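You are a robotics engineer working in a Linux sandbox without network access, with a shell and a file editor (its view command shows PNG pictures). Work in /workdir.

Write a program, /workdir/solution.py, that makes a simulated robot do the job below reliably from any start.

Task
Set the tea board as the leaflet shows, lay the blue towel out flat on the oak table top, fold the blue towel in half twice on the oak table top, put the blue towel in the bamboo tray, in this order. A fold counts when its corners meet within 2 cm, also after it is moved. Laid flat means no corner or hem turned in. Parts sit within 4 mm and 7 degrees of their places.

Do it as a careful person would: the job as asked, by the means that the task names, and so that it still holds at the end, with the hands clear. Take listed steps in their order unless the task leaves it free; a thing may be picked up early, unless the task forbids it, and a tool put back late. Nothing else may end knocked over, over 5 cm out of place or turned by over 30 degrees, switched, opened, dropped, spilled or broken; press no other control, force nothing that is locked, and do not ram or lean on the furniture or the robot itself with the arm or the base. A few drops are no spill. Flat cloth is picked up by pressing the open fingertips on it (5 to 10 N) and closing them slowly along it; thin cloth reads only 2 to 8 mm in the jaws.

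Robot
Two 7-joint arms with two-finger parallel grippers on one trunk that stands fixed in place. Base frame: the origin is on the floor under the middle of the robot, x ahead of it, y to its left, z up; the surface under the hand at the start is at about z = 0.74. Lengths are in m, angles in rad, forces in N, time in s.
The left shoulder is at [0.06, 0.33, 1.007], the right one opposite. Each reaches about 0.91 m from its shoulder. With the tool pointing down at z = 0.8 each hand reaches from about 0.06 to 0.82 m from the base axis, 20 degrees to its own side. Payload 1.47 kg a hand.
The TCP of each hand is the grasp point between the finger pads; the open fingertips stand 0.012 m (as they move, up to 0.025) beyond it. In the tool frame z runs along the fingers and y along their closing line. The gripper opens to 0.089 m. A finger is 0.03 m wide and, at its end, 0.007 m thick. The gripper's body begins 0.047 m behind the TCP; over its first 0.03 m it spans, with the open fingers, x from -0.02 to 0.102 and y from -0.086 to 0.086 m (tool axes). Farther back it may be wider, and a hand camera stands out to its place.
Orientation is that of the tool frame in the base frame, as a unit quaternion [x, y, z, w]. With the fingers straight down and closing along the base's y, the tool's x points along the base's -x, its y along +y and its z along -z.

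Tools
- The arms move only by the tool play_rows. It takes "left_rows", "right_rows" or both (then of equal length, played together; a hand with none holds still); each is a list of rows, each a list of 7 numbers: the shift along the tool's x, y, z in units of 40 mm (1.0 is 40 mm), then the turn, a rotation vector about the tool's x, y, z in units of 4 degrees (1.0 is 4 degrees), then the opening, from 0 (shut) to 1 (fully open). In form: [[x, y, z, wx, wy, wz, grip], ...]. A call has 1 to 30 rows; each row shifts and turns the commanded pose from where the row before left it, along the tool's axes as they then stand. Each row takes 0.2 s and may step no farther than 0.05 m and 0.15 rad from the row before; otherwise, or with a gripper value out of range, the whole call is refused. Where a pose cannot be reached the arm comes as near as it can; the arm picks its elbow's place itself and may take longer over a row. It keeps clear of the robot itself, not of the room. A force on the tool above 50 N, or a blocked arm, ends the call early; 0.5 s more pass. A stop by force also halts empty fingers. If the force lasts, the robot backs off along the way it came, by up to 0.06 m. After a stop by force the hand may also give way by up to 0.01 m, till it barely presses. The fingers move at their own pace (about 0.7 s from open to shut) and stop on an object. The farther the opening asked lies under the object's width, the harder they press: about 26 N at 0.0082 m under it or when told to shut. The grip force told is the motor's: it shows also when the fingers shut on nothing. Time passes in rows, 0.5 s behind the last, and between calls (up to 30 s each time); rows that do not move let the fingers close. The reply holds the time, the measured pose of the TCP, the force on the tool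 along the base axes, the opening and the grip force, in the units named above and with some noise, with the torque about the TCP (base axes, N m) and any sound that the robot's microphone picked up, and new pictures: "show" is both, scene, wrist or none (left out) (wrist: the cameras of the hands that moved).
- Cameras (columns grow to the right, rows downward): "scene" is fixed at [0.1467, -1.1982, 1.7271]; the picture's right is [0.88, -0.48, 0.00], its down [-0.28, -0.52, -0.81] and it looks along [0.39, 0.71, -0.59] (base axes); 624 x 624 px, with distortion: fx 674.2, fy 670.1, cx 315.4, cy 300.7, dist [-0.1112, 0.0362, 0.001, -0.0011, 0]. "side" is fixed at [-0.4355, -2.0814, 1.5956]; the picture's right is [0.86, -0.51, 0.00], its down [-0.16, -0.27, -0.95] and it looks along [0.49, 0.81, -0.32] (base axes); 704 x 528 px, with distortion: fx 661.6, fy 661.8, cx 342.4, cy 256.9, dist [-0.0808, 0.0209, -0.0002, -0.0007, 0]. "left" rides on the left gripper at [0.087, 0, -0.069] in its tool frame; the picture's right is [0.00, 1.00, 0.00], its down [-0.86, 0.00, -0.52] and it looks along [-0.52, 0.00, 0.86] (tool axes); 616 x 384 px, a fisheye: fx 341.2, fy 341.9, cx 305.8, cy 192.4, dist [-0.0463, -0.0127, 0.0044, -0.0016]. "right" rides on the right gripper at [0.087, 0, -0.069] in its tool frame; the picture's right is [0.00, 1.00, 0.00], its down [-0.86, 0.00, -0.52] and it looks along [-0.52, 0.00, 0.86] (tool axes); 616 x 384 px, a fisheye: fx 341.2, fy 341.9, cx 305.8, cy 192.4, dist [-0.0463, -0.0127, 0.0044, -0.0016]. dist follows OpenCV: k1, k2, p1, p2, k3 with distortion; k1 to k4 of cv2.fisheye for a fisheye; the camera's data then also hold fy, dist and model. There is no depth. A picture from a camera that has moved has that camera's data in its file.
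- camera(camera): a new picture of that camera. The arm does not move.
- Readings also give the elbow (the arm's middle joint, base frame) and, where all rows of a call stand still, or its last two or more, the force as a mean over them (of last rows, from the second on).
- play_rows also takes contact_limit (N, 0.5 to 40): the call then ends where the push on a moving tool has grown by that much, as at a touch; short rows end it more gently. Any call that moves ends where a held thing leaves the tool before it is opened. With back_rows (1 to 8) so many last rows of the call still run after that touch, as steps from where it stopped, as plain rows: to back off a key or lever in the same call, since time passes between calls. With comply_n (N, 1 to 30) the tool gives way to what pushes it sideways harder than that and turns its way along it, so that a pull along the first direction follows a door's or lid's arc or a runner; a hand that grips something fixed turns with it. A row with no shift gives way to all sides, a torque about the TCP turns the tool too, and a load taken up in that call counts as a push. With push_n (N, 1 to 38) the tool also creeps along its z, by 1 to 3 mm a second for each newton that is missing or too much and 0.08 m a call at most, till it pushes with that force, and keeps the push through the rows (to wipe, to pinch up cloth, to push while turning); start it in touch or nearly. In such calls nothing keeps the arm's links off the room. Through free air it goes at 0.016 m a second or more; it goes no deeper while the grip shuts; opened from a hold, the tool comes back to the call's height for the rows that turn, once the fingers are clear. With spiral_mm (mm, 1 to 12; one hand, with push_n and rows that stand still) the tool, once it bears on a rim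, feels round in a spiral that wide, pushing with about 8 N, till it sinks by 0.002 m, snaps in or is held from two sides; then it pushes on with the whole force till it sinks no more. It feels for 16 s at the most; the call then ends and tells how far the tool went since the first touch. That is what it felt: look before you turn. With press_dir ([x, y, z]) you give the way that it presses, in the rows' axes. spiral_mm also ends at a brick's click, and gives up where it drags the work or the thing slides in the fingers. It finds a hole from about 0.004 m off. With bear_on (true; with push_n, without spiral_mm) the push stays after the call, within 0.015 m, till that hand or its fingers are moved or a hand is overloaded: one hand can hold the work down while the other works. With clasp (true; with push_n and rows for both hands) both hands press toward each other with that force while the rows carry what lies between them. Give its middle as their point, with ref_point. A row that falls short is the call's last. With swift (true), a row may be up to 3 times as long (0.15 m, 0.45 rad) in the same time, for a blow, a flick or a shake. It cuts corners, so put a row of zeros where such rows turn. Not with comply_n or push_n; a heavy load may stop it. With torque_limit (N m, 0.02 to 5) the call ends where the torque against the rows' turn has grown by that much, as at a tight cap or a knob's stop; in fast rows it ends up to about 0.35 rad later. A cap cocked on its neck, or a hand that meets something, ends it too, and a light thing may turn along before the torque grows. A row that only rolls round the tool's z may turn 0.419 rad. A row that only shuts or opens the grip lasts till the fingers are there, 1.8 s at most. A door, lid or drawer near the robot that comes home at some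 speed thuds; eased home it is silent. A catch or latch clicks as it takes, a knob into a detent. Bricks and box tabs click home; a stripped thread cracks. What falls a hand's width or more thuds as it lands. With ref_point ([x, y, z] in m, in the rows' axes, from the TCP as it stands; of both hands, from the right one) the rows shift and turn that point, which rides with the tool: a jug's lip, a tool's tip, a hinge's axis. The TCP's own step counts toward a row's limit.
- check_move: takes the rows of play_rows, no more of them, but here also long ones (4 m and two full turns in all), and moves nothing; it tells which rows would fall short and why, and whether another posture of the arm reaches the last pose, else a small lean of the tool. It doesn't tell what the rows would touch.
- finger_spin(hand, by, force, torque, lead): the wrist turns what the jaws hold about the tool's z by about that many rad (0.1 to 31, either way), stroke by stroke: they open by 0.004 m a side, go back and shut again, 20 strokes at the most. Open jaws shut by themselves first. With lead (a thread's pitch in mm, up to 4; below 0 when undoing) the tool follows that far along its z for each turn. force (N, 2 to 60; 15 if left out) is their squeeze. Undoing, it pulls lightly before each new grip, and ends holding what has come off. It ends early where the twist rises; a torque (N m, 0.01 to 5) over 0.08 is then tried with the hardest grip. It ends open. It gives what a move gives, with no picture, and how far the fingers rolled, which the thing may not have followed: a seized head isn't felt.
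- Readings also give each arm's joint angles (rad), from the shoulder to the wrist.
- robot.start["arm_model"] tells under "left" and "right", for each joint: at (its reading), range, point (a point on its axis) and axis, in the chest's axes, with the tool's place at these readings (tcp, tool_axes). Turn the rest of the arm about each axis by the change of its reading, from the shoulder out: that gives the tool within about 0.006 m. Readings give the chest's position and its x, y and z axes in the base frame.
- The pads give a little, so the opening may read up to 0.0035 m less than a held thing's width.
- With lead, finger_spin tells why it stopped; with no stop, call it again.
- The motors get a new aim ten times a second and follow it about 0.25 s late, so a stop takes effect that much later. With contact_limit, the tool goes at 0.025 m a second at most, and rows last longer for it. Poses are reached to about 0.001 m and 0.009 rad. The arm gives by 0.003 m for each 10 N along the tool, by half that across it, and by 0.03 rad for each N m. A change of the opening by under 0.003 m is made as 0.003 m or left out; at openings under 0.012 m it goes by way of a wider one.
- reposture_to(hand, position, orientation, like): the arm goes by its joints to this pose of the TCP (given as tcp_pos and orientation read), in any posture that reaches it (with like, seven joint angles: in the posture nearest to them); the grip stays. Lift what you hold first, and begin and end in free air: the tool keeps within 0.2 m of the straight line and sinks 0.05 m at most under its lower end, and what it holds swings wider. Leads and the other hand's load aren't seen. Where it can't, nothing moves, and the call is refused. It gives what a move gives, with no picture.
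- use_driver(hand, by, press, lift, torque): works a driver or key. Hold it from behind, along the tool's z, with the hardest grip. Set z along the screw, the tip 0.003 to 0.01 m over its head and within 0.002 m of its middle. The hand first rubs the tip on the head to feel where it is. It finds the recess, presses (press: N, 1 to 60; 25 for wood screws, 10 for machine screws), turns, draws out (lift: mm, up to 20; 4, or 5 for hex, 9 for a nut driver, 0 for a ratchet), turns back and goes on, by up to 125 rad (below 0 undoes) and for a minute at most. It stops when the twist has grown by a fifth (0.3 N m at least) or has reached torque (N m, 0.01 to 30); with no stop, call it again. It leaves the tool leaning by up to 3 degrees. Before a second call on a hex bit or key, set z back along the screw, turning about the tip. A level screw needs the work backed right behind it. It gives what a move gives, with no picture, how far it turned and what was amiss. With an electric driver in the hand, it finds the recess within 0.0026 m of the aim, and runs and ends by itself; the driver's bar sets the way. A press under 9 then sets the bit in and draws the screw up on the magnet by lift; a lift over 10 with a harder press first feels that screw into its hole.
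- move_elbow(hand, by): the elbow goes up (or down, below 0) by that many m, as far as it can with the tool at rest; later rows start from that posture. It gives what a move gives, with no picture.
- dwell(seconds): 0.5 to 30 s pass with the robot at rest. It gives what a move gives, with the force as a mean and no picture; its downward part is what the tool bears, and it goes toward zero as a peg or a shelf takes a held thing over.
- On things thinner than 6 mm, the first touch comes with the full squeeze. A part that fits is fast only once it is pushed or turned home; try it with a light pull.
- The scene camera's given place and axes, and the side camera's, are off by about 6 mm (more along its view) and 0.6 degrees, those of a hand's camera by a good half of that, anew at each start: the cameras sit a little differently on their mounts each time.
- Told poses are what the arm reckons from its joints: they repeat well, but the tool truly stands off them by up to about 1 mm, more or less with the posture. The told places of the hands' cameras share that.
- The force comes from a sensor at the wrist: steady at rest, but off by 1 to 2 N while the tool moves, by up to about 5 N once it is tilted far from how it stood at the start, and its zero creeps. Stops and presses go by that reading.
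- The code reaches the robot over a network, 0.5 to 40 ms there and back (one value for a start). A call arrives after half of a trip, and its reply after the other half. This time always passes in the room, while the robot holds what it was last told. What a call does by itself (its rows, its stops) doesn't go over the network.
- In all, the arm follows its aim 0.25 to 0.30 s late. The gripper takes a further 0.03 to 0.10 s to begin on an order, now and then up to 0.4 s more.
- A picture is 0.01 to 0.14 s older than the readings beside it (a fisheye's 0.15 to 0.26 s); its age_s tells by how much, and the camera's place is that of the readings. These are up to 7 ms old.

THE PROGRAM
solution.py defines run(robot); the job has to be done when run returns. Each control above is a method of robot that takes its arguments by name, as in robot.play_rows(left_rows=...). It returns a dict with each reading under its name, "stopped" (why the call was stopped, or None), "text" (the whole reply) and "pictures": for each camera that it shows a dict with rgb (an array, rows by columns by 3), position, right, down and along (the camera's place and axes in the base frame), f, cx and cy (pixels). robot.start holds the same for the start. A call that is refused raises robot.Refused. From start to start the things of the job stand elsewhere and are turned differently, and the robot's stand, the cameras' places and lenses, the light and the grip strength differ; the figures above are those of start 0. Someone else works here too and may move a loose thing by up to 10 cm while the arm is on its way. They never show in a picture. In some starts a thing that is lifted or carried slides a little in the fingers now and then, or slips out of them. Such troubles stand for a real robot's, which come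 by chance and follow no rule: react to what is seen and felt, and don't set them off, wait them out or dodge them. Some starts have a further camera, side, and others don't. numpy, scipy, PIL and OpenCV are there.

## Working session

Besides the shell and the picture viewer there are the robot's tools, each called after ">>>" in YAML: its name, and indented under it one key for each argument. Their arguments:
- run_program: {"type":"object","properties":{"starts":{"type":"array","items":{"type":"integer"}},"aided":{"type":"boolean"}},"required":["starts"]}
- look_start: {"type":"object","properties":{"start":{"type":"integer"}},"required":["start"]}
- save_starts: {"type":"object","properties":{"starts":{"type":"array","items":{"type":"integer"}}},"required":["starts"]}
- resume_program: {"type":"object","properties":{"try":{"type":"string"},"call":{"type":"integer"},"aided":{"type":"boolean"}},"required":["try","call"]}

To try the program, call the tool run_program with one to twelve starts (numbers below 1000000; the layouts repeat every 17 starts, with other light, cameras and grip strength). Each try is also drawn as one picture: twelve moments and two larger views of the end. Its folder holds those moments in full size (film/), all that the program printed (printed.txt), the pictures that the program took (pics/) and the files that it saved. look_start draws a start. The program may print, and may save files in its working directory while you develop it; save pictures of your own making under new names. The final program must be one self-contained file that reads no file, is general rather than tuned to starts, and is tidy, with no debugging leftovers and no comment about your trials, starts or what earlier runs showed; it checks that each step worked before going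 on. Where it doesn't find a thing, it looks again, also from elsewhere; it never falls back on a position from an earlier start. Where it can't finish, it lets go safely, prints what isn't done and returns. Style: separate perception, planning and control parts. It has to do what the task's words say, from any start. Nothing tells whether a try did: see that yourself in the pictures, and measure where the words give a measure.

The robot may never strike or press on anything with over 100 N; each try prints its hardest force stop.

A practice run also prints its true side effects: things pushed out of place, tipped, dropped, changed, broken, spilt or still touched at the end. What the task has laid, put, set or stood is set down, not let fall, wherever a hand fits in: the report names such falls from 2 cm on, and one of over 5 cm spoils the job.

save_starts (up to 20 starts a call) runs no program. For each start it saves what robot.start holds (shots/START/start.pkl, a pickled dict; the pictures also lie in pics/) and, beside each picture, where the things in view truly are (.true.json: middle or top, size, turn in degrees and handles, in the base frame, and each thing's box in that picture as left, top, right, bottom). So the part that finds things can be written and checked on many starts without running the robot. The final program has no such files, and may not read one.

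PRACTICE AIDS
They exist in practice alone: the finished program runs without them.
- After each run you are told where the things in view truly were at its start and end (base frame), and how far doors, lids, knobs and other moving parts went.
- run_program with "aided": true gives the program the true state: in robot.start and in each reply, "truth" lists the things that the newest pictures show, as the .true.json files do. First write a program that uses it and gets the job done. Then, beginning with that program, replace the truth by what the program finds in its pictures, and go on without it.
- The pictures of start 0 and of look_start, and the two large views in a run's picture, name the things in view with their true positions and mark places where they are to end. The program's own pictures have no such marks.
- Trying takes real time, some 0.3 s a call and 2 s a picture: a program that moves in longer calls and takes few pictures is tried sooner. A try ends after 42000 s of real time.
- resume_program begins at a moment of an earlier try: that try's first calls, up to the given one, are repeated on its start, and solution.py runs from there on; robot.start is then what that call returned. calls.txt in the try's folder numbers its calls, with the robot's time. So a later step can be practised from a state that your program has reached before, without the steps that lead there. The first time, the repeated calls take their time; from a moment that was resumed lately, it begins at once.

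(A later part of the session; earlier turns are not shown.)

```bash
cd /workdir; cat parts/75_cloth_hands.py parts/50_control.py parts/60_station.py
```

```text
# ---------------------------------------------------------------- control: hands on the towel

class ClothHands:
    """Pinches the towel with one hand or two, moves it by the fingertips and lets go of it."""

    EMPTY = 0.0007          # jaws that close to less than this hold nothing
    FIRM = 0.0013           # and to less than this, too little
    ASIDE = 0.22            # how far outward a hand waits that has nothing to do

    def __init__(self, station):
        self.station, self.arms, self.z = station, station.arms, station.z
        self.hands = []

    def tips(self, hand):
        pose = self.arms.pose(hand)
        return pose.p + TIP * pose.axes[:, 2]

    def middle(self):
        return np.mean([self.tips(hand) for hand in self.hands], axis=0)

    def yaws(self):
        return {hand: self.arms.pose(hand).yaw for hand in SHOULDER}

    def holding(self):
        return [hand for hand in self.hands if self.arms.opening(hand) > self.EMPTY]

    def approach(self, grasp, shut=False):
        """Brings the hands over their holds; a hand that has none gets out of the way."""
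        poses = {hand: hold.pose(grasp.yaws[hand], self.z).shifted(0.07 * UP) for hand, hold in grasp.holds.items()}
        openings = {hand: 0.0 if shut else hold.opening for hand, hold in grasp.holds.items()}
        if len(poses) == 1:
            other = OTHER[next(iter(poses))]
            return self.station.travel({**poses, other: self.station.home(other, self.ASIDE)}, openings, rest=1, ceiling=0.15)
        across = poses["left"].p - poses["right"].p
        more = unit(across) * max(0.0, 0.26 - norm(across)) / 2 + 0.055 * UP
        wide = {"left": poses["left"].shifted(more), "right": poses["right"].shifted(more * [-1, -1, 1])}
        return self.station.travel(wide, openings, ceiling=0.15) and \
            self.arms.move({hand: [within_reach(hand, pose)] for hand, pose in poses.items()}, speed=0.15, rest=1)

    def touch_down(self, poses):
        """Lowers the hands to poses in which the fingertips would be on the table; False if something is in the way."""
        self.hands = list(poses)
        if not self.arms.move({hand: [pose.shifted(0.028 * UP)] for hand, pose in poses.items()}, speed=0.12):
            return False
        self.arms.move({hand: [pose.shifted(0.004 * UP)] for hand, pose in poses.items()}, speed=0.025, contact_limit=8)
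        return all(self.arms.pose(hand).p[2] < pose.p[2] + 0.018 for hand, pose in poses.items())

    def pinch(self, grasp):
        """Presses the open fingertips down and shuts them slowly; True if every hand has cloth."""
        if not self.touch_down({hand: hold.pose(grasp.yaws[hand], self.z) for hand, hold in grasp.holds.items()}):
            return False
        hold = max(grasp.holds.values(), key=lambda hold: hold.opening)
        rows = round(hold.opening / 0.0068 + hold.creep / 0.006)
        self.arms.jaws(dict.fromkeys(self.hands, 0.0), rows=rows, before=6, after=1, push_n=hold.push,
                       shifts={hand: at(each.creep * heading(each.way), 0.0) for hand, each in grasp.holds.items()})
        self.seen("pressed")
        if hold.push > 7:
            self.arms.jaws(dict.fromkeys(self.hands, 0.0), rows=3, after=1, shifts=dict.fromkeys(self.hands, 0.0004 * hold.push * UP))
        return all(self.FIRM < self.arms.opening(hand) and self.tips(hand)[2] < self.z + 0.018 for hand in self.hands)

    def scoop(self, hand, flip):
        """Slips the lower finger under the end that rests on a wall, and shuts the upper one on it."""
        self.hands = [hand]
        poses, shut = flip.scoop_poses(self.z)
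        return (self.arms.go(hand, poses[1], speed=0.08) and self.arms.go(hand, *poses[2:], speed=0.025, contact_limit=6)
                and self.arms.jaws({hand: 0.0}, rows=7, after=2, shifts={hand: shut.p - poses[-1].p})
                and self.arms.opening(hand) > self.FIRM)

    def smooth(self, grasp):
        """Presses the shut fingertips on the cloth and opens them, which draws out a crease."""
        (hand, hold), = grasp.holds.items()
        if self.touch_down({hand: replace(hold, opening=0.0).pose(grasp.yaws[hand], self.z)}):
            self.arms.jaws({hand: hold.opening}, rows=round(hold.opening / 0.008), before=3, after=1, push_n=5)
        self.lift_off()

    def carry(self, way, turns=None, leans=None, slack=0.0, speed=0.2, lowest=lambda hand: 0.0, **options):
        """Takes the point between the fingertips along a way; turns and leans, if given, are the
        hands' at each stop. True if it got there with the cloth in all hands."""
        paths, way = {}, np.array(way)
        for hand in self.hands:
            offset, yaw = (self.tips(hand) - self.middle())[:2], self.arms.pose(hand).yaw
            places = at(way, way[:, 2].clip(self.z + lowest(hand)))
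            paths[hand] = [fingertips_at(hand, place + at(turned(offset - slack / 2 * unit(offset), turn), 0.0), yaw + turn, lean)
                           for place, turn, lean in zip(places, turns or [0.0] * len(way), leans or [(0, 0)] * len(way))]
        return self.arms.move(paths, speed=speed, **options) and self.holding() == self.hands

    def stretch(self, most):
        """Draws the hands apart until the cloth is taut."""
        apart = norm(self.tips("left") - self.tips("right"))
        if apart < most - 0.004:
            self.carry([self.middle()], slack=apart - most, speed=0.014, contact_limit=2.5)

    def hang(self, lay, turn, speed):
        """Lifts the cloth and turns it on the way to the start of the lay."""
        start, first = self.middle(), lay.track()[0] + self.z * UP
        high = at(lay.middle if lay.length > 0.75 * SIDE else start, first[2])
        rise = [start + 0.04 * UP, at((2 * start + high) / 3, self.z + 0.62 * (high[2] - self.z)), high]
        shares = (0.25, 0.5, 0.75, 1.0)
        return self.carry(rise + [high + share * (first - high) for share in shares],
                          [0, 0, 0] + [share * turn for share in shares], [(0, 0)] * 3 + [share * lay.leans()[0] for share in shares],
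                          slack=0.003, speed=speed, rest=2)

    def lay_down(self, lay, speed):
        return self.carry(lay.track() + self.z * UP, leans=lay.leans(), slack=0.004, speed=speed, lowest=lay.lowest, rest=1)

    def tip_over(self, way):
        """Lets go of an edge that was dragged along a way, and flattens it where it was held."""
        if not self.carry([at(self.middle()[:2] + 0.005 * heading(way), self.z + 0.006)], speed=0.03):
            return False
        poses = {hand: self.arms.pose(hand).shifted((self.z - self.tips(hand)[2]) * UP) for hand in self.hands}
        self.arms.jaws(dict.fromkeys(self.hands, 0.03), rows=2)
        self.across(poses, way, (0.0, 0.028), (0.018, 0.028), speed=0.1)
        self.across(poses, way, (0.018, 0.028), openings=dict.fromkeys(self.hands, 0.0), rest=1)
        self.seen("released")
        if self.holding():
            return False
        self.flatten(poses, way)
        return True

    def smooth_hem(self, grasp):
        (hand, hold), = grasp.holds.items()
        poses, self.hands = {hand: fingertips_at(hand, at(hold.point, self.z), grasp.yaws[hand])}, [hand]
        self.across(poses, hold.way + math.pi, (0.018, 0.028), speed=0.1)
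        self.flatten(poses, hold.way + math.pi)

    def flatten(self, poses, way):
        """An edge that was pinched stands curled, and would be tucked under if pressed as it is.
        So the shut fingertips tip it inward first, and then draw it flat along a way."""
        self.across(poses, way, (0.017, 0.021), (-0.01, 0.006), speed=0.035, rest=1)
        self.arms.jaws(dict.fromkeys(self.hands, 0.0), rows=4, before=3, push_n=4,
                       shifts={hand: 0.022 * closing_line(pose, way) for hand, pose in poses.items()})
        self.lift_off()
        self.seen("flat")

    def across(self, poses, way, *stops, **options):
        """Moves the hands across an edge, through stops that lie out from the poses and over them."""
        self.arms.move({hand: [pose.shifted(out * closing_line(pose, way) + height * UP) for out, height in stops]
                        for hand, pose in poses.items()}, **options)

    def seen(self, tag):
        pass

    def lift_off(self):
        self.arms.move({hand: [self.arms.pose(hand).shifted(0.06 * UP)] for hand in self.hands}, speed=0.1)

    def turn_over(self, flip):
        poses = [tips_pose(place + self.z * UP, flip.yaw, lean) for place, lean in zip(*flip.arc())]
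        return self.arms.go(self.hands[0], *poses, speed=0.1, rest=1) and self.holding() == self.hands

    def draw(self, lay, turn):
        """Draws the held towel along a lay without lifting all of it, and turns it on the first stretch."""
        first, way = at(self.middle()[:2] + 0.016 * heading(lay.way - turn), 0.012), lay.track()
        return self.carry(np.vstack([first, way]) + self.z * UP, [0.0] + [turn] * len(way), speed=0.08, rest=1)

    def set_down(self, place):
        """Brings held cloth down on the table as it comes, as near to a place as the arms allow."""
        for share in (1.0, 0.5, 0.0):
            here = self.middle()
            over = here + share * (at(place, min(here[2], self.z + 0.22)) - here)
            if here[2] > self.z + 0.035 and self.holding():
                self.hands = self.holding()
                self.carry([over, at(over, self.z + 0.025)], speed=0.12)

    def let_go(self, way=None):
        """Opens the jaws and lifts them, drawing them off the cloth along a way."""
        away = np.zeros(2) if way is None else heading(way)
        self.arms.jaws(dict.fromkeys(self.hands, 0.05 if way is None else 0.03), rows=2)
        poses = {hand: self.arms.pose(hand) for hand in self.hands}
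        self.arms.move({hand: [fingertips_at(hand, self.tips(hand) + by, pose.yaw, pose.lean)
                               for by in (at(0.03 * away, 0.018), at(0.035 * away, 0.07))]
                        for hand, pose in poses.items()}, speed=0.1)
        self.hands = []

# ---------------------------------------------------------------- control

class Arms:
    """Turns poses into rows, and keeps the newest readings."""

    ROW_TIME = 0.2
    ROW_TURN = 0.145

    def __init__(self, robot):
        self.robot = robot
        self.reading = robot.start
        self.yaw = {"left": 0.0, "right": 0.0}
        self.grip = {hand: min(1.0, self.opening(hand) / MAX_OPENING) for hand in self.yaw}

    def pose(self, hand):
        axes = Rotation.from_quat(self.reading[hand + "_orientation"]).as_matrix()
        return Pose.from_axes(self.reading[hand + "_tcp_pos"], axes, self.yaw[hand])

    def opening(self, hand):
        return self.reading[hand + "_opening"]

    def force(self, hand):
        return np.array(self.reading[hand + "_force"])

    def move(self, paths, speed=0.22, openings=None, rest=0, **options):
        """Takes the hands through their waypoints together; True if nothing stopped them."""
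        tracks = {hand: [self.pose(hand)] for hand in paths}
        for goals in zip(*paths.values()):
            legs = [(tracks[hand][-1], goal) for hand, goal in zip(paths, goals)]
            count = max(self._rows_needed(a, b, speed) for a, b in legs)
            for hand, (a, b) in zip(paths, legs):
                tracks[hand] += [a.toward(b, (i + 1) / count) for i in range(count)]
        for hand, width in (openings or {}).items():
            self.grip[hand] = float(np.clip(width / MAX_OPENING, 0, 1))
        tracks = {hand: track + track[-1:] * rest for hand, track in tracks.items()}
        grips = {hand: [self.grip[hand]] * (len(track) - 1) for hand, track in tracks.items()}
        return self.play(tracks, grips, **options)

    def go(self, hand, *waypoints, opening=None, **options):
        openings = None if opening is None else {hand: opening}
        return self.move({hand: waypoints}, openings=openings, **options)

    def jaws(self, openings, rows=1, before=0, after=0, shifts=None, **options):
        """Changes the openings evenly over some rows, while the hands rest or move by their shifts."""
        tracks, grips = {}, {}
        for hand, width in openings.items():
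            first, last = self.grip[hand], float(np.clip(width / MAX_OPENING, 0, 1))
            shares = np.clip(np.arange(-before, rows + after + 1) / rows, 0, 1)
            grips[hand] = [float(np.clip(first + share * (last - first), 0, 1)) for share in shares[1:]]
            tracks[hand] = [self.pose(hand).shifted(share * (shifts[hand] if shifts else 0.0)) for share in shares]
            self.grip[hand] = last
        return self.play(tracks, grips, **options)

    def play(self, tracks, grips, **options):
        """Plays tracks of poses. Where an arm falls short, it tries again with its elbow raised."""
        done, total, setbacks = 0, len(next(iter(grips.values()))), 0
        while done < total:
            end = min(done + 30, total)
            rows = {hand + "_rows": [self._row(a, b, grip) for a, b, grip in
                                     zip(track[done:end], track[done + 1:], grips[hand][done:])]
                    for hand, track in tracks.items()}
            unhindered = self._call(self.robot.play_rows, **rows, **options)
            reached = {hand: self._follow(hand, track, done, end) for hand, track in tracks.items()}
            if not unhindered:
                return False
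            short = [hand for hand in tracks if hand + " hand out of reach" in self.reading["text"]]
            if short:
                setbacks += 1
                if setbacks > 2:
                    return False
                for hand in short:
                    self.raise_elbow(hand, 0.0)
                end = min(min(reached.values()), total - 1)
                if not self._rejoin({hand: track[end] for hand, track in tracks.items()}):
                    return False
            done = end
        return True

    def raise_elbow(self, hand, leeway=0.13):
        """Turning the hand makes the elbow drift sideways and down; this brings it back."""
        if abs(self.elbow_outward(hand)) > leeway:
            self._call(self.robot.move_elbow, hand=hand, by=0.25)

    def elbow_outward(self, hand):
        """How far the elbow is beside the line from the shoulder to the wrist, away from the trunk."""
        pose = self.pose(hand)
        wrist = pose.p - 0.247 * pose.axes[:, 2] - SHOULDER[hand]
        elbow = np.array(self.reading[hand + "_elbow"]) - SHOULDER[hand]
        return math.copysign(1, SHOULDER[hand][1]) * elbow[:2] @ left_of(unit(wrist[:2]))

    def wound_up(self, hand):
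        return max(abs(angle) for angle in self.reading[hand + "_joint angles"][0:5:2]) > 2.2

    def reposture(self, hand, pose, swing=0.0):
        """Goes to a pose in free air by the joints, into an easy posture."""
        arrived = self._call(self.robot.reposture_to, hand=hand, position=pose.p.tolist(),
                             orientation=Rotation.from_matrix(pose.axes).as_quat().tolist(), like=easy_posture(hand, pose, swing))
        if arrived:
            self.yaw[hand] = pose.yaw
        return arrived

    def _call(self, control, **arguments):
        """True if a call ran to its end. One that is refused may have been broken off, so the readings are renewed."""
        try:
            self.reading = control(**arguments)
        except self.robot.Refused:
            self.reading = self.robot.dwell(seconds=0.5)
            return False
        return not self.reading["stopped"]

    def _follow(self, hand, track, first, last):
        """The index of the pose that the hand has come to; it also tells the yaw's whole turns."""
        here = self.pose(hand)
        index = min(range(last, first - 1, -1),
                    key=lambda i: norm(track[i].p - here.p) + 0.1 * abs(wrap(track[i].yaw - here.yaw)))
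        self.yaw[hand] = track[index].yaw
        return index

    def _rejoin(self, poses):
        rows = {}
        for hand, goal in poses.items():
            steps = [self.pose(hand).toward(goal, t) for t in np.linspace(0, 1, 5)]
            rows[hand + "_rows"] = [self._row(a, b, self.grip[hand]) for a, b in zip(steps, steps[1:])]
        return self._call(self.robot.play_rows, **rows) and "out of reach" not in self.reading["text"]

    def _rows_needed(self, a, b, speed):
        turn = abs(b.yaw - a.yaw) + norm(b.lean - a.lean)
        return max(1, math.ceil(norm(b.p - a.p) / (speed * self.ROW_TIME) - 0.02), math.ceil(turn / self.ROW_TURN))

    @staticmethod
    def _row(a, b, grip):
        shift = a.axes.T @ (b.p - a.p) / 0.04
        turn = Rotation.from_matrix(a.axes.T @ b.axes).as_rotvec() / math.radians(4)
        return [float(v) for v in (*shift, *turn, grip)]


# ---------------------------------------------------------------- the robot at its table

class Unfinished(Exception):
    """A step that could not be done."""


class Station:
    """The arms, their cameras and what is known of the table."""

    TRAVEL = 0.2            # height over the table at which an empty hand is above everything

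    def __init__(self, robot):
        self.robot = robot
        self.arms = Arms(robot)
        self.mounts = {"left": np.zeros(6), "right": np.zeros(6)}
        self.z = 0.74
        self.table = TableMap()

    def view(self, hand):
        picture = self.robot.camera(camera=hand)["pictures"][hand]
        return View(picture, self.arms.pose(hand), self.arms.opening(hand), self.mounts[hand])

    def travel(self, poses, openings=None, rest=0, ceiling=None):
        """Moves empty hands to poses, by way of a height that clears the things on the table."""
        level = self.z + (ceiling or self.TRAVEL)
        for hand in filter(self.arms.wound_up, poses):
            self.unwind(hand)
        for _ in range(2):
            starts = {hand: self.arms.pose(hand) for hand in poses}
            far = any(norm((pose.p - starts[hand].p)[:2]) > 0.02 or abs(pose.yaw - starts[hand].yaw) > 0.2
                      for hand, pose in poses.items())
            stops = [stop for stop in (starts, poses) if far and min(pose.p[2] for pose in stop.values()) < level - 0.005]
            ways = {hand: [stop[hand].at_height(max(level, stop[hand].p[2])) for stop in stops] + [pose]
                    for hand, pose in poses.items()}
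            ways = {hand: [within_reach(hand, pose) for pose in way] for hand, way in ways.items()}
            if self.arms.move(ways, speed=0.24, openings=openings, rest=rest):
                for hand in poses:
                    self.arms.raise_elbow(hand)
                return True
            for hand in poses:
                self.unwind(hand)
        return False

    def unwind(self, hand):
        """Draws an empty hand back into free air and gives its arm an easy posture there."""
        here, home = self.arms.pose(hand), self.home(hand)
        level, out = max(here.p[2], self.z + self.TRAVEL), (here.p - SHOULDER[hand])[:2]
        if not self.arms.go(hand, within_reach(hand, here.at_height(level))) and norm(out) < 0.36:
            roomier = Pose(at(SHOULDER[hand][:2] + 0.36 * unit(out), self.arms.pose(hand).p[2] + 0.02), home.yaw)
            if self.arms.go(hand, roomier, speed=0.025, contact_limit=4):
                self.arms.go(hand, roomier.at_height(level))
        self.arms.go(hand, replace(self.arms.pose(hand), p=(here.p + home.p) / 2).at_height(home.p[2]))
        self.arms.reposture(hand, home)

    def swing_elbow_out(self, hand):
        """Close to its shoulder, a hand only gets down to the table with the elbow away from the trunk."""
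        here = self.arms.pose(hand)
        if norm((here.p - SHOULDER[hand])[:2]) < NEAREST and self.arms.elbow_outward(hand) < 0.02:
            high = here.at_height(self.z + self.TRAVEL)
            if self.arms.go(hand, high) and self.arms.reposture(hand, high, swing=0.45):
                self.arms.go(hand, here, rest=2)

    def home(self, hand, aside=0.0):
        place = np.array([0.36, SHOULDER[hand][1] + math.copysign(aside, SHOULDER[hand][1]), self.z + 0.3])
        return Pose(place, allowed_yaw(hand, place, self.arms.pose(hand).yaw))

    def look_from(self, hand, pose, opening=None, ceiling=None):
        self.travel({hand: pose}, None if opening is None else {hand: opening}, rest=2, ceiling=ceiling)
        return self.view(hand)
```

```bash
cd /workdir; cat dev/wrap.py dev/exp27.py dev/snaps.py dev/folds.py dev/lib.py; cat build.sh
```

```text
import os, time, json, pickle, glob as _glob, traceback, builtins
T0 = time.time()
START = int(os.getcwd().split('start')[-1].split('_')[0]) if 'start' in os.getcwd() else -1
np.set_printoptions(suppress=True, precision=4, linewidth=200)
def print(*a):
    with open('log.txt', 'a') as f: builtins.print(*a, file=f)
class Spy:
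    def __init__(s, robot):
        s.r = robot; s.start = robot.start; s.Refused = robot.Refused; s.n = 0; s.last = robot.start; s.truth = robot.start.get('truth'); s.station = None; s.cloth = False
    def __getattr__(s, name):
        def call(**kw):
            s.n += 1
            try: r = getattr(s.r, name)(**kw)
            except s.Refused as e:
                print('REFUSED', s.n, name, e); raise
            if r.get('truth'): s.truth = r['truth']
            who = [f.name for f in traceback.extract_stack()[:-1] if f.name not in ('call', 'play', 'move', 'go', '<module>', 'run', '<listcomp>')][-3:]
            if name == 'camera' and kw['camera'] in ('scene', 'side'):
                pass
            elif name == 'camera':
                f = sorted(_glob.glob('pics/*.png'))[-1]
                h = kw['camera']
                json.dump({'opening': s.last.get(h + '_opening'), 'tcp': s.last.get(h + '_tcp_pos'), 'quat': s.last.get(h + '_orientation'), 'truth': r.get('truth'), 'who': who, 'call': s.n,
                           'mount': list(s.station.mounts[h]) if s.station and h in s.station.mounts else None, 'z': s.station.z if s.station else 0.74}, open(f[:-4] + '.meta', 'w'))
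                with open('trace.txt', 'a') as o: o.write('%d camera %s %s\n' % (s.n, f, '/'.join(who)))
            elif 'time' in r:
                s.last = r
                line = '%d t=%.1f real=%.0f %s %s' % (s.n, r['time'], time.time() - T0, '/'.join(who), (r['stopped'] or '')[:110])
                for h in ('left', 'right'):
                    if h + '_rows' in kw or kw.get('hand') == h:
                        line += ' | %s %s F%s op%.4f M%s ff%.0f q %s' % (h[0], r[h + '_tcp_pos'], r[h + '_force'], r[h + '_opening'], r[h + '_moment'], r[h + '_finger_force'], ' '.join('%.1f' % q for q in r[h + '_joint angles']))
                extra = [l for l in r['text'].split('\n') if not l.startswith(('left_', 'right_', 'chest', 'time', 'left joints', 'right joints', 'stopped'))]
                if extra and name != 'move_elbow': line += ' !! ' + ' '.join(extra)[:200]
                t = s.towel()
                if t and s.cloth: line += '\n        towel %s open %.2f top %.3f' % (t['own_corners'], t['lies_open'], t['top_z'])
                with open('trace.txt', 'a') as o: o.write(line + '\n')
            return r
        return call
    def towel(s):
        for t in s.truth or []:
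            if 'towel' in t['name']: return t
def tea_errors(truth):
    get = lambda n: [t for t in truth if t['name'] == n]
    if not get('tea board'): return 'no board'
    b = get('tea board')[0]; B = Board(at(b['centre'][:2], 0.74), math.radians(b['yaw'])); out = []
    for n in ('clay teapot', 'tea infuser', 'teapot lid'):
        for t in get(n): out.append('%s %.1f z%.3f t%s' % (n[-3:], 1000 * norm(np.array(t['centre'][:2]) - B.point(POT_SEAT)[:2]), t['foot_top_z'][0], t['tilt']) + (' yaw%d' % np.degrees(wrap(math.radians(t['yaw'] - b['yaw']))) if 'clay' in n else ''))
    for t in get('tea cup'): out.append('cup %.1f z%.3f t%s' % (1000 * min(norm(np.array(t['centre'][:2]) - B.point(s)[:2]) for s in CUP_SEATS), t['foot_top_z'][0], t['tilt']))
    return ' | '.join(out)
def save_state(towel, spy):
    st, tea = towel.station, towel.tea
    os.makedirs('state', exist_ok=True)
    pickle.dump({'mounts': st.mounts, 'top': st.table.top, 'seen': st.table.seen, 'oak': st.table.oak, 'other': st.table.other, 'fold': towel.fold, 'open_side': towel.open_side, 'yaw': dict(st.arms.yaw), 'grip': dict(st.arms.grip), 'board': (tea.board.middle, tea.board.yaw),
                 'placed': [(t.kind.name, t.foot, t.spout) for t in tea.placed], 'tray': towel.tray and (towel.tray.middle, towel.tray.yaw), 'place': towel.place,
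                 'last': {k: v for k, v in spy.last.items() if k not in ('pictures', 'truth')}}, open('state/%d.pkl' % spy.n, 'wb'))
def load_state(path, spy):
    d = pickle.load(open(path, 'rb')); spy.start = spy.last = {**d['last'], **{k: v for k, v in spy.start.items() if k != 'stopped'}}
    st = Station(spy); spy.station = st; tea = TeaSet(st)
    st.mounts = d['mounts']; st.table.top, st.table.seen = d['top'], d['seen']; st.arms.yaw, st.arms.grip = d['yaw'], d['grip']
    tea.board = Board(*d['board']); tea.placed = [Thing({k.name: k for k in (POT, INFUSER, LID, CUP)}[n], f, 1.0, s) for n, f, s in d['placed']]
    towel = Towel(st, tea); towel.tray = d['tray'] and Tray(*d['tray']); towel.place = d['place']
    st.table.oak, st.table.other = d.get('oak', d['top'] * 1.0), d.get('other', (d['seen'] & ~d['top']) * 1.0); towel.fold = d.get('fold', 0.0); towel.open_side = d.get('open_side', 0.0)
    return st, tea, towel
def towel_text(spy):
    t = spy.towel()
    if not t: return 'no truth'
    C = np.array(t['own_corners']); d = lambda i, j: 1000 * norm(C[i] - C[j])
    return 'open %.2f top %.3f  d01 %.0f d12 %.0f d23 %.0f d30 %.0f d02 %.0f d13 %.0f %s' % (t['lies_open'], t['top_z'], d(0, 1), d(1, 2), d(2, 3), d(3, 0), d(0, 2), d(1, 3), C.round(3).tolist())
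def snap(st, hand, tag):
    st.view(hand); print('   SNAP', tag, sorted(_glob.glob('pics/*.png'))[-1], st.arms.opening(hand), towel_text(st.robot))
def watch(towel, spy):
    look, take, H = towel.look, towel.take, towel.hands
    def looked(*a):
        look(*a); c = towel.cloth; save_state(towel, spy); F = c.frame
        print('LOOK call %d t %.0f real %.0f area %.2f whole %d open %d flat %d %s |' % (spy.n, spy.last['time'], time.time() - T0, c.area / SIDE ** 2, c.whole, c.is_open(), c.is_flat(),
              'sides %s gaps %s rag %.0f' % (np.round(F.sides * 1000).astype(int), np.round(F.gaps * 1000).astype(int), F.ragged * 1000) if F else ''), towel_text(spy))
    def taken(grasp):
        text = {h: (k.point.round(3).tolist(), round(math.degrees(k.way)), round(float(grasp.yaws[h]), 2)) for h, k in grasp.holds.items()}
        ok = take(grasp)
        print('  TAKE', ok, 'turn %.2f merit %.3f' % (grasp.turn, grasp.merit), text)
        return ok
    def logged(obj, name, text):
        f = getattr(obj, name)
        def g(*a, **kw):
            r = f(*a, **kw); print('   ', name, r, text(*a)); return r
        setattr(obj, name, g)
    towel.look, towel.take = looked, taken
    ops = lambda *a: '%s call %d' % ({h: towel.arms.opening(h) for h in H.hands}, spy.n)
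    logged(H, 'smooth', lambda g: '%s %s' % ({h: (k.point.round(3).tolist(), round(math.degrees(k.way))) for h, k in g.holds.items()}, towel_text(spy)))
    logged(H, 'hang', lambda lay, *a: 'lay %s way %d merit %.3f lean %.2f %s' % (lay.middle.round(3), math.degrees(lay.way), lay.merit, getattr(lay, 'first_lean', 0), towel_text(spy)))
    logged(H, 'lay_down', lambda *a: towel_text(spy))
    logged(H, 'draw', lambda *a: towel_text(spy))
    logged(H, 'smooth_hem', lambda g: '%s %s' % ({h: (k.point.round(3).tolist(), round(math.degrees(k.way))) for h, k in g.holds.items()}, towel_text(spy)))
    for name in ('pinch', 'scoop'): logged(H, name, ops)
    logged(towel, 'still_there', lambda *a: '')
    logged(towel, 'come_to_scoop', lambda h, f: str(f))
    logged(H, 'turn_over', lambda *a: towel_text(spy))
def worst(spy, pairs=False):
    t = spy.towel()
    if not t: return -1
    C = np.array(t['own_corners']); D = 1000 * np.linalg.norm(C[:, None] - C, axis=-1)
    return round(min(max(D[0, 1], D[2, 3]), max(D[1, 2], D[0, 3])) if pairs else D.max(), 1)
def close_up(towel, point, tag, distance=0.14, tilt=-0.35, out=None):
    """dev: the right (or left) camera looks at a point from the side that out names"""
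    st = towel.station; best = None
    for hand in SHOULDER:
        for turn in (0, 0.4, -0.4, 0.8, -0.8):
            for k in (-1, 0, 1):
                yaw = wrap(out + math.pi + turn) + 2 * math.pi * k
                pose = looking_at(at(point, towel.z + 0.005), distance, yaw, tilt)
                if allowed_yaw(hand, pose.p, yaw) == yaw and 0.3 < arm_stretch(hand, pose) < 0.62 and hand_room(pose, MAX_OPENING, towel.around.clutter) > 0.008:
                    cost = abs(turn) + 0.3 * (hand == 'left') + 0.02 * abs(yaw - st.arms.pose(hand).yaw)
                    if best is None or cost < best[0]: best = (cost, hand, pose)
    if best is None: return print('   no close-up', tag)
    _, hand, pose = best
    st.travel({hand: pose, OTHER[hand]: st.home(OTHER[hand], 0.22)}, {hand: MAX_OPENING}, rest=2, ceiling=0.15); snap(st, hand, tag)
BUDGET = 3500
def run(robot):
    spy = Spy(robot); st = Station(spy); spy.station = st
    tea = TeaSet(st); mock = 'mock' in os.getcwd()
    try:
        if mock: MOCK_TEA(tea)
        else: tea.run()
        print('RESULT', tea_errors(spy.truth), 'real', time.time() - T0)
        spy.cloth = True
        towel = Towel(st, tea); watch(towel, spy); H = towel.hands; S = {'n': 0}
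        look, lay_anew = towel.look, towel.lay_anew
        def limited(*a):
            if time.time() - T0 > BUDGET + 900 * (towel.stage in ('1', '2', '3')): raise Unfinished('time')
            return look(*a)
        towel.look = limited
        def anew(*a):
            S['n'] += 1; print('LAY', S['n'], 'v'); return lay_anew(*a)
        towel.lay_anew = anew
        H.seen = lambda tag: print('    ' + tag, {h: towel.arms.opening(h) for h in H.hands}, towel_text(spy))
        def after(name, tag):
            f = getattr(H, name)
            def g(*a, **kw):
                r = f(*a, **kw)
                if towel.stage in ('1', '2', '3'): [snap(st, h, towel.stage + tag) for h in H.hands]
                return r
            setattr(H, name, g)
        towel.stage = ''
        for name in ('pinch', 'hang', 'lay_down', 'scoop', 'turn_over', 'draw'): after(name, name)
        def step(name, stage, tag, size):
            f = getattr(towel, name)
            def g():
                if stage == '1':
                    print('SPREAD call', spy.n, towel_text(spy))
                    m = towel.cloth.middle
                    st.look_from('right', looking_at(at(m, st.z), 0.42, angle_of(m - SHOULDER['right'][:2]) - math.pi, -0.1), ceiling=0.15); print('   SNAP 0oblique', sorted(_glob.glob('pics/*.png'))[-1])
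                towel.stage = stage; ok = f(); towel.stage = ''
                print(tag, ok, worst(spy, stage == '1'), 'call', spy.n, 'misfit %.1f' % (1000 * towel.cloth.misfit(size, SIDE / 2)), towel_text(spy))
                t = spy.towel()
                if stage != '1' and t and towel.cloth.area < 0.4 * SIDE ** 2:
                    C = np.median(np.array(t['own_corners'])[:, :2], 0); out = angle_of(C - towel.cloth.middle)
                    close_up(towel, C, stage + 'corner', 0.13, -0.45, out)
                    close_up(towel, C, stage + 'cornertop', 0.16, 0.5, out)
                    st.travel({'left': st.home('left', 0.22)})
                    st.look_from('right', looking_at(at(towel.cloth.middle, st.z), 0.26, angle_of(towel.cloth.middle - SHOULDER['right'][:2]) - math.pi, 0.7)); print('   SNAP', stage + 'near', sorted(_glob.glob('pics/*.png'))[-1])
                return ok or (stage == '2' and 0 < worst(spy) < 30)
            setattr(towel, name, g)
        step('fold_once', '1', 'FOLD1', SIDE); step('fold_again', '2', 'FOLD2', SIDE / 2); step('stow', '3', 'STOWED', SIDE / 2)
        while True:
            towel.run(); print('DONE real', time.time() - T0)
            if mock or time.time() - T0 > BUDGET - 900: break
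            towel.loosen()
    except Exception as e:
        print(traceback.format_exc() if not isinstance(e, Unfinished) else ''); print('FAILED', repr(e))
    print('real', time.time() - T0)
"""snaps.py RUN_startS [tags]: compact log and montage of all SNAP pictures"""
import sys, os, re, cv2, numpy as np
sys.path.insert(0, '/workdir/dev'); from mont import mont
r = '/workdir/runs/' + sys.argv[1]; want = sys.argv[2].split(',') if len(sys.argv) > 2 else None; ims = []
for l in open(r + '/log.txt'):
    l = l.rstrip()
    C = np.array(eval(l[l.rindex('[['):l.rindex(']]') + 2])) * 1000 - [0, 0, 740] if l.endswith(']]') else None
    if l.startswith('   SNAP'):
        w = l.split()
        if want and w[1] not in want: continue
        print('%-10s %5s top %s' % (w[1], w[3] if len(w) > 3 else '', w[7] if len(w) > 7 else ''), ' '.join('(%d %d %d)' % tuple(np.round(c)) for c in C) if C is not None else '')
        im = (255 * (cv2.imread(r + '/' + w[2]) / 255.) ** 0.75).astype(np.uint8); cv2.putText(im, w[1], (3, 20), 0, .7, (0, 255, 255), 2); ims.append(im)
    elif not l.startswith(('    ', 'PLAN')) and not want: print(l.split('| open')[0][:170])
mont(ims, '/tmp/a.png', int(os.environ.get('COLS', 4)), int(os.environ.get('W', 462)), int(os.environ.get('H', 288)))
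"""numbers of the folds: folds.py RUN"""
import sys, glob, re, numpy as np
for r in sorted(glob.glob('/workdir/runs/%s_start*' % sys.argv[1]), key=lambda r: int(r.split('start')[1])):
    if sys.argv[2:] and r.split('start')[1] not in sys.argv[2:]: continue
    on = False
    for l in open(r + '/log.txt'):
        C = np.array(eval(l[l.rindex('[['):])) * 1000 - [0, 0, 740] if ']]' in l and 'd01' in l else None
        c = lambda: ' '.join('(%d %d %d)' % tuple(np.round(p)) for p in C) + ' T%d' % round(float(l.split('top ')[1].split()[0]) * 1000 - 740) if C is not None else ''
        if l.startswith('SPREAD'): on = True; print('==', r.split('start')[1], 'flat z', C[:, 2].round().astype(int)); ops = ''
        if not on: continue
        if l.startswith(('    pinch', '    scoop')): ops += ' ' + l.split()[1][0] + '/'.join('%.1f' % (1000 * float(b)) for b in re.findall(r"': ([\d.]+)", l))
        if l.startswith('    come_to'): ops += ' ' + l.split()[1][0] + ' way%d far%d over%d lean%.2f' % tuple(k * float(re.search(n + r'=(?:np.float64\()?([-\d.]+)', l).group(1)) for n, k in (('way', 57.3), ('far', 1000), ('over', 1000), ('last_lean', 1)))
        if l.startswith(('    hang', '    lay_down', '    draw', '    turn_over')) and l.split()[1] == 'False': ops += ' !' + l.split()[0]
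        if l.startswith('LOOK'): sides = re.search(r'sides.*rag \d+', l)
        if l.startswith(('FOLD', 'STOW')):
            w = l.split(); print('  ', w[0], w[1][0], w[2], 'c' + w[4], 'mis', w[6], sides and sides.group(0).replace('sides ', '').replace('gaps ', ''), c(), ops); ops = ''
        if l.startswith('LAY'): on = False
import glob, json, pickle, sys
for f in sorted(glob.glob('/workdir/parts/*.py')): exec(compile(open(f).read(), f, 'exec'))
def pic_of(path):
    d = json.load(open(path + '.json')); d['rgb'] = cv2.imread(path + '.png')[..., ::-1].copy(); return d
def truth_of(s):
    out = {}
    for f in glob.glob(f'/workdir/shots/{s}/pics/*.true.json'):
        for t in json.load(open(f))['things']:
            l = out.setdefault(t['name'], [])
            if not any(o.get('centre') == t.get('centre') for o in l): l.append(t)
    return out
sys.path.insert(0, '/workdir/dev')
from mont import mont
NAMES = {'clay teapot': POT, 'tea infuser': INFUSER, 'teapot lid': LID, 'tea cup': CUP}
def load(path, mount=None):
    if path.endswith('.png'): path = path[:-4]
    m = json.load(open(path + '.meta'))
    pic = pic_of(path)
    if m.get('tcp'): pose = Pose.from_axes(m['tcp'], Rotation.from_quat(m['quat']).as_matrix(), 0)
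    else:
        R = Rotation.from_matrix(np.array([pic[k] for k in ('right', 'down', 'along')]).T @ CAMERA_AXES).as_matrix()
        pose = Pose.from_axes(np.array(pic['position']) - R @ CAMERA_IN_TOOL, R, 0)
    v = View(pic, pose, m['opening'], np.array(m['mount'] if mount is None else mount)); v.meta = m; v.path = path
    return v
def metas(run):
    for f in sorted(glob.glob(f'/workdir/runs/{run}/pics/*.meta')):
        yield f[:-5], json.load(open(f))
def crop(v, point, radius, marks=(), size=300, text=''):
    px = v.project(point); r = radius / norm(v.place - point) * 345; k = size / 2 / r
    x0, y0 = px[0] - r, px[1] - r
    im = cv2.warpAffine(v.rgb[..., ::-1].astype(np.uint8), np.array([[k, 0, -x0 * k], [0, k, -y0 * k]]), (size, size), flags=cv2.INTER_CUBIC)
    for pts, c in marks:
        for p in v.project(np.atleast_2d(pts)): cv2.circle(im, (int((p[0] - x0) * k + .5), int((p[1] - y0) * k + .5)), 1, c, -1)
    cv2.putText(im, text, (3, 13), 0, 0.42, (0, 255, 255), 1)
    return im
def true_things(m, name):
    return [t for t in m['truth'] if t['name'] == name]
def true_foot(t): return np.array(t['centre'][:2] + [t['foot_top_z'][0]])
def world_of(run, call):
    d = pickle.load(open(f'/workdir/runs/{run}/state/{call}.pkl', 'rb'))
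    tm = TableMap(); tm.top, tm.seen, tm.oak, tm.other = d['top'], d['seen'], d['oak'], d['other']
    board = Board(*d['board']); K = {k.name: k for k in (POT, INFUSER, LID, CUP)}
    things = [Thing(K[n], f, 1.0, s) for n, f, s in d['placed']]; tray = Tray(*d['tray'])
    clutter = np.vstack([body_points(t) for t in things] + [board_points(board), tm.backdrop(.74)])
    f = [f for f, m in metas(run) if m['call'] == call][0]
    return Surroundings(tm, board, tray, clutter, .74, []), tray, board, Cloth(load(f), .74, d['place']), d
#!/bin/bash
# usage: build.sh dev/expN.py
cd /workdir && cat parts/*.py dev/wrap.py "$@" > solution.py && python3 -c "import ast;ast.parse(open('solution.py').read())" && wc -l solution.py
```

```bash
cd /workdir; python3 dev/folds.py 038 | cut -c1-260
```

```text
== 1615 flat z [1 1 2 1]
   FOLD1 T 5.5 c249 mis 10.5 [143 294 150 306] [2 1 1 6] rag 5 (405 187 19) (408 -100 6) (406 -105 5) (407 183 18) T27  T2.4/2.4
   FOLD2 T 14.5 c262 mis 7.6 [140 147 147 148] [2 4 1 5] rag 3 (410 -104 13) (405 -100 3) (405 -106 2) (412 -102 14) T30  T way90 far264 over23 lean0.50 T2.8
   STOWED T 18.1 c282 mis 6.4 [146 151 141 149] [4 1 3 2] rag 4 (400 208 14) (398 205 9) (400 198 7) (403 214 15) T33  T5.3
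== 1633 flat z [8 5 1 1]
   FOLD1 T 12.3 c203 mis 4.6 [143 299 150 300] [1 0 1 6] rag 4 (379 231 15) (379 -48 1) (373 -53 3) (381 233 27) T35  T2.5/2.5
   FOLD2 T 22.3 c217 mis 4.9 [151 149 143 147] [8 1 2 2] rag 6 (383 -59 16) (379 -49 1) (373 -53 1) (392 -63 7) T21  T way89 far264 over22 lean0.70 T2.8
   STOWED F 20.0 c237 mis 12.1 [148 142 145 135] [3 3 2 5] rag 4 (355 253 19) (363 240 6) (357 241 6) (360 243 16) T28  T12.0
== 1651 flat z [11  1  1  1]
   FOLD1 T 33.6 c212 mis 11.7 [298 142 307 150] [ 3 18  4  1] rag 14 (281 223 34) (287 -56 14) (314 -72 2) (278 211 27) T34  T2.4/2.4
   FOLD2 F 138.3 c226 mis 17.9 [130 142 160 159] [15  1  6  6] rag 12 (290 -64 10) (283 -57 12) (314 -74 1) (295 63 4) T31  T way90 far273 over16 lean0.70 T2.0
== 1669 flat z [17  1  1  1]
   FOLD1 T 14.5 c190 mis 8.3 [296 146 303 150] [1 4 1 1] rag 4 (297 374 13) (300 97 1) (298 98 2) (293 379 26) T29  T2.9/2.4
   FOLD2 T 29.1 c203 mis 4.7 [143 146 149 146] [4 2 3 2] rag 4 (300 110 22) (300 96 1) (299 96 3) (320 99 4) T23  T way90 far262 over24 lean0.50 T2.4
   STOWED T 32.6 c224 mis 3.6 [145 150 144 150] [2 3 2 5] rag 5 (254 407 25) (259 381 6) (258 382 7) (267 394 13) T26  T12.3
== 1688 flat z [1 1 9 1]
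   FOLD1 T 14.0 c237 mis 10.5 [293 146 305 151] [1 2 1 1] rag 4 (295 333 18) (309 46 14) (297 48 21) (295 332 20) T28  T2.4/2.4
   FOLD2 T 9.5 c250 mis 2.0 [147 149 146 146] [4 2 2 2] rag 4 (302 42 9) (300 45 3) (294 47 8) (302 42 7) T20  T way89 far264 over22 lean0.70 T2.4
   STOWED T 8.6 c272 mis 7.1 [148 140 143 144] [5 2 5 3] rag 6 (258 352 16) (262 355 9) (257 357 13) (259 353 14) T29  T8.0
== 1707 flat z [ 2  2  1 12]
   FOLD1 F 24.8 c229 mis 12.1 [146 307 152 298] [1 1 1 2] rag 2 (323 -11 3) (331 273 33) (329 277 28) (341 6 1) T39  T2.3/2.3
== 1725 flat z [6 1 1 1]
   FOLD1 F 31.6 c228 mis 14.8 [154 310 146 302] [15  1  1  4] rag 12 (316 171 37) (314 158 27) (337 -117 5) (308 -105 1) T39  T11.2/2.4
== 1744 flat z [1 1 1 1]
   FOLD1 T 4.7 c201 mis 10.3 [143 292 151 285] [2 2 3 2] rag 4 (329 284 8) (324 4 6) (324 4 8) (326 282 11) T27  T2.3/2.3
   FOLD2 F 279.1 c234 mis 144.7 [142 292 152 284] [2 2 3 2] rag 4 (329 283 8) (324 4 6) (324 4 8) (326 282 11) T27  T way89 far259 over16 lean0.70 F0.0 T way89 far259 over17 lean0.70 F0.0 T way89 far259 over17 lean0.70 F0.0
== 1762 flat z [5 3 1 1]
   FOLD1 F 24.1 c188 mis 13.6 [302 143 309 150] [7 2 0 9] rag 6 (280 -58 9) (278 -41 10) (290 238 31) (273 222 37) T39  T2.3/9.6
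== 1781 flat z [11  1  1  8]
   FOLD1 T 12.3 c199 mis 3.7 [145 295 151 293] [2 0 5 2] rag 4 (429 234 9) (427 -47 4) (420 -51 2) (427 236 21) T27  T2.3/2.3
   FOLD2 F 152.4 c213 mis inf None (385 93 2) (427 -47 2) (419 -51 1) (430 -52 15) T32  T way89 far259 over22 lean0.60 T1.9
== 1781 flat z [10  1  1  1]
   FOLD1 T 36.0 c308 mis 6.8 [144 300 154 295] [4 1 1 5] rag 6 (424 239 18) (459 232 23) (433 -43 5) (427 -48 3) T41  T2.3/2.3
   FOLD2 T 34.3 c321 mis 5.1 [148 146 153 150] [1 5 4 9] rag 8 (419 -51 9) (452 -42 11) (430 -44 3) (424 -50 1) T36  T way89 far257 over28 lean0.60 T2.7
   STOWED T 33.2 c342 mis 3.6 [147 148 145 150] [7 5 8 2] rag 7 (406 238 16) (436 252 19) (418 237 9) (411 236 6) T39  T10.6
== 1799 flat z [ 6 13  1  1]
   FOLD1 T 21.2 c194 mis 3.2 [145 297 146 297] [5 2 1 5] rag 6 (335 -13 1) (330 5 11) (331 279 31) (328 276 27) T39  T2.4/2.4
   FOLD2 T 19.1 c209 mis 5.9 [142 146 146 145] [2 5 3 4] rag 3 (335 -13 1) (332 -2 11) (340 -12 18) (333 -7 19) T28  T way91 far263 over21 lean0.70 T2.4
   STOWED T 29.3 c236 mis 8.3 [149 146 144 156] [8 3 3 2] rag 7 (305 283 6) (302 309 16) (304 302 20) (302 308 21) T33  T3.2
```

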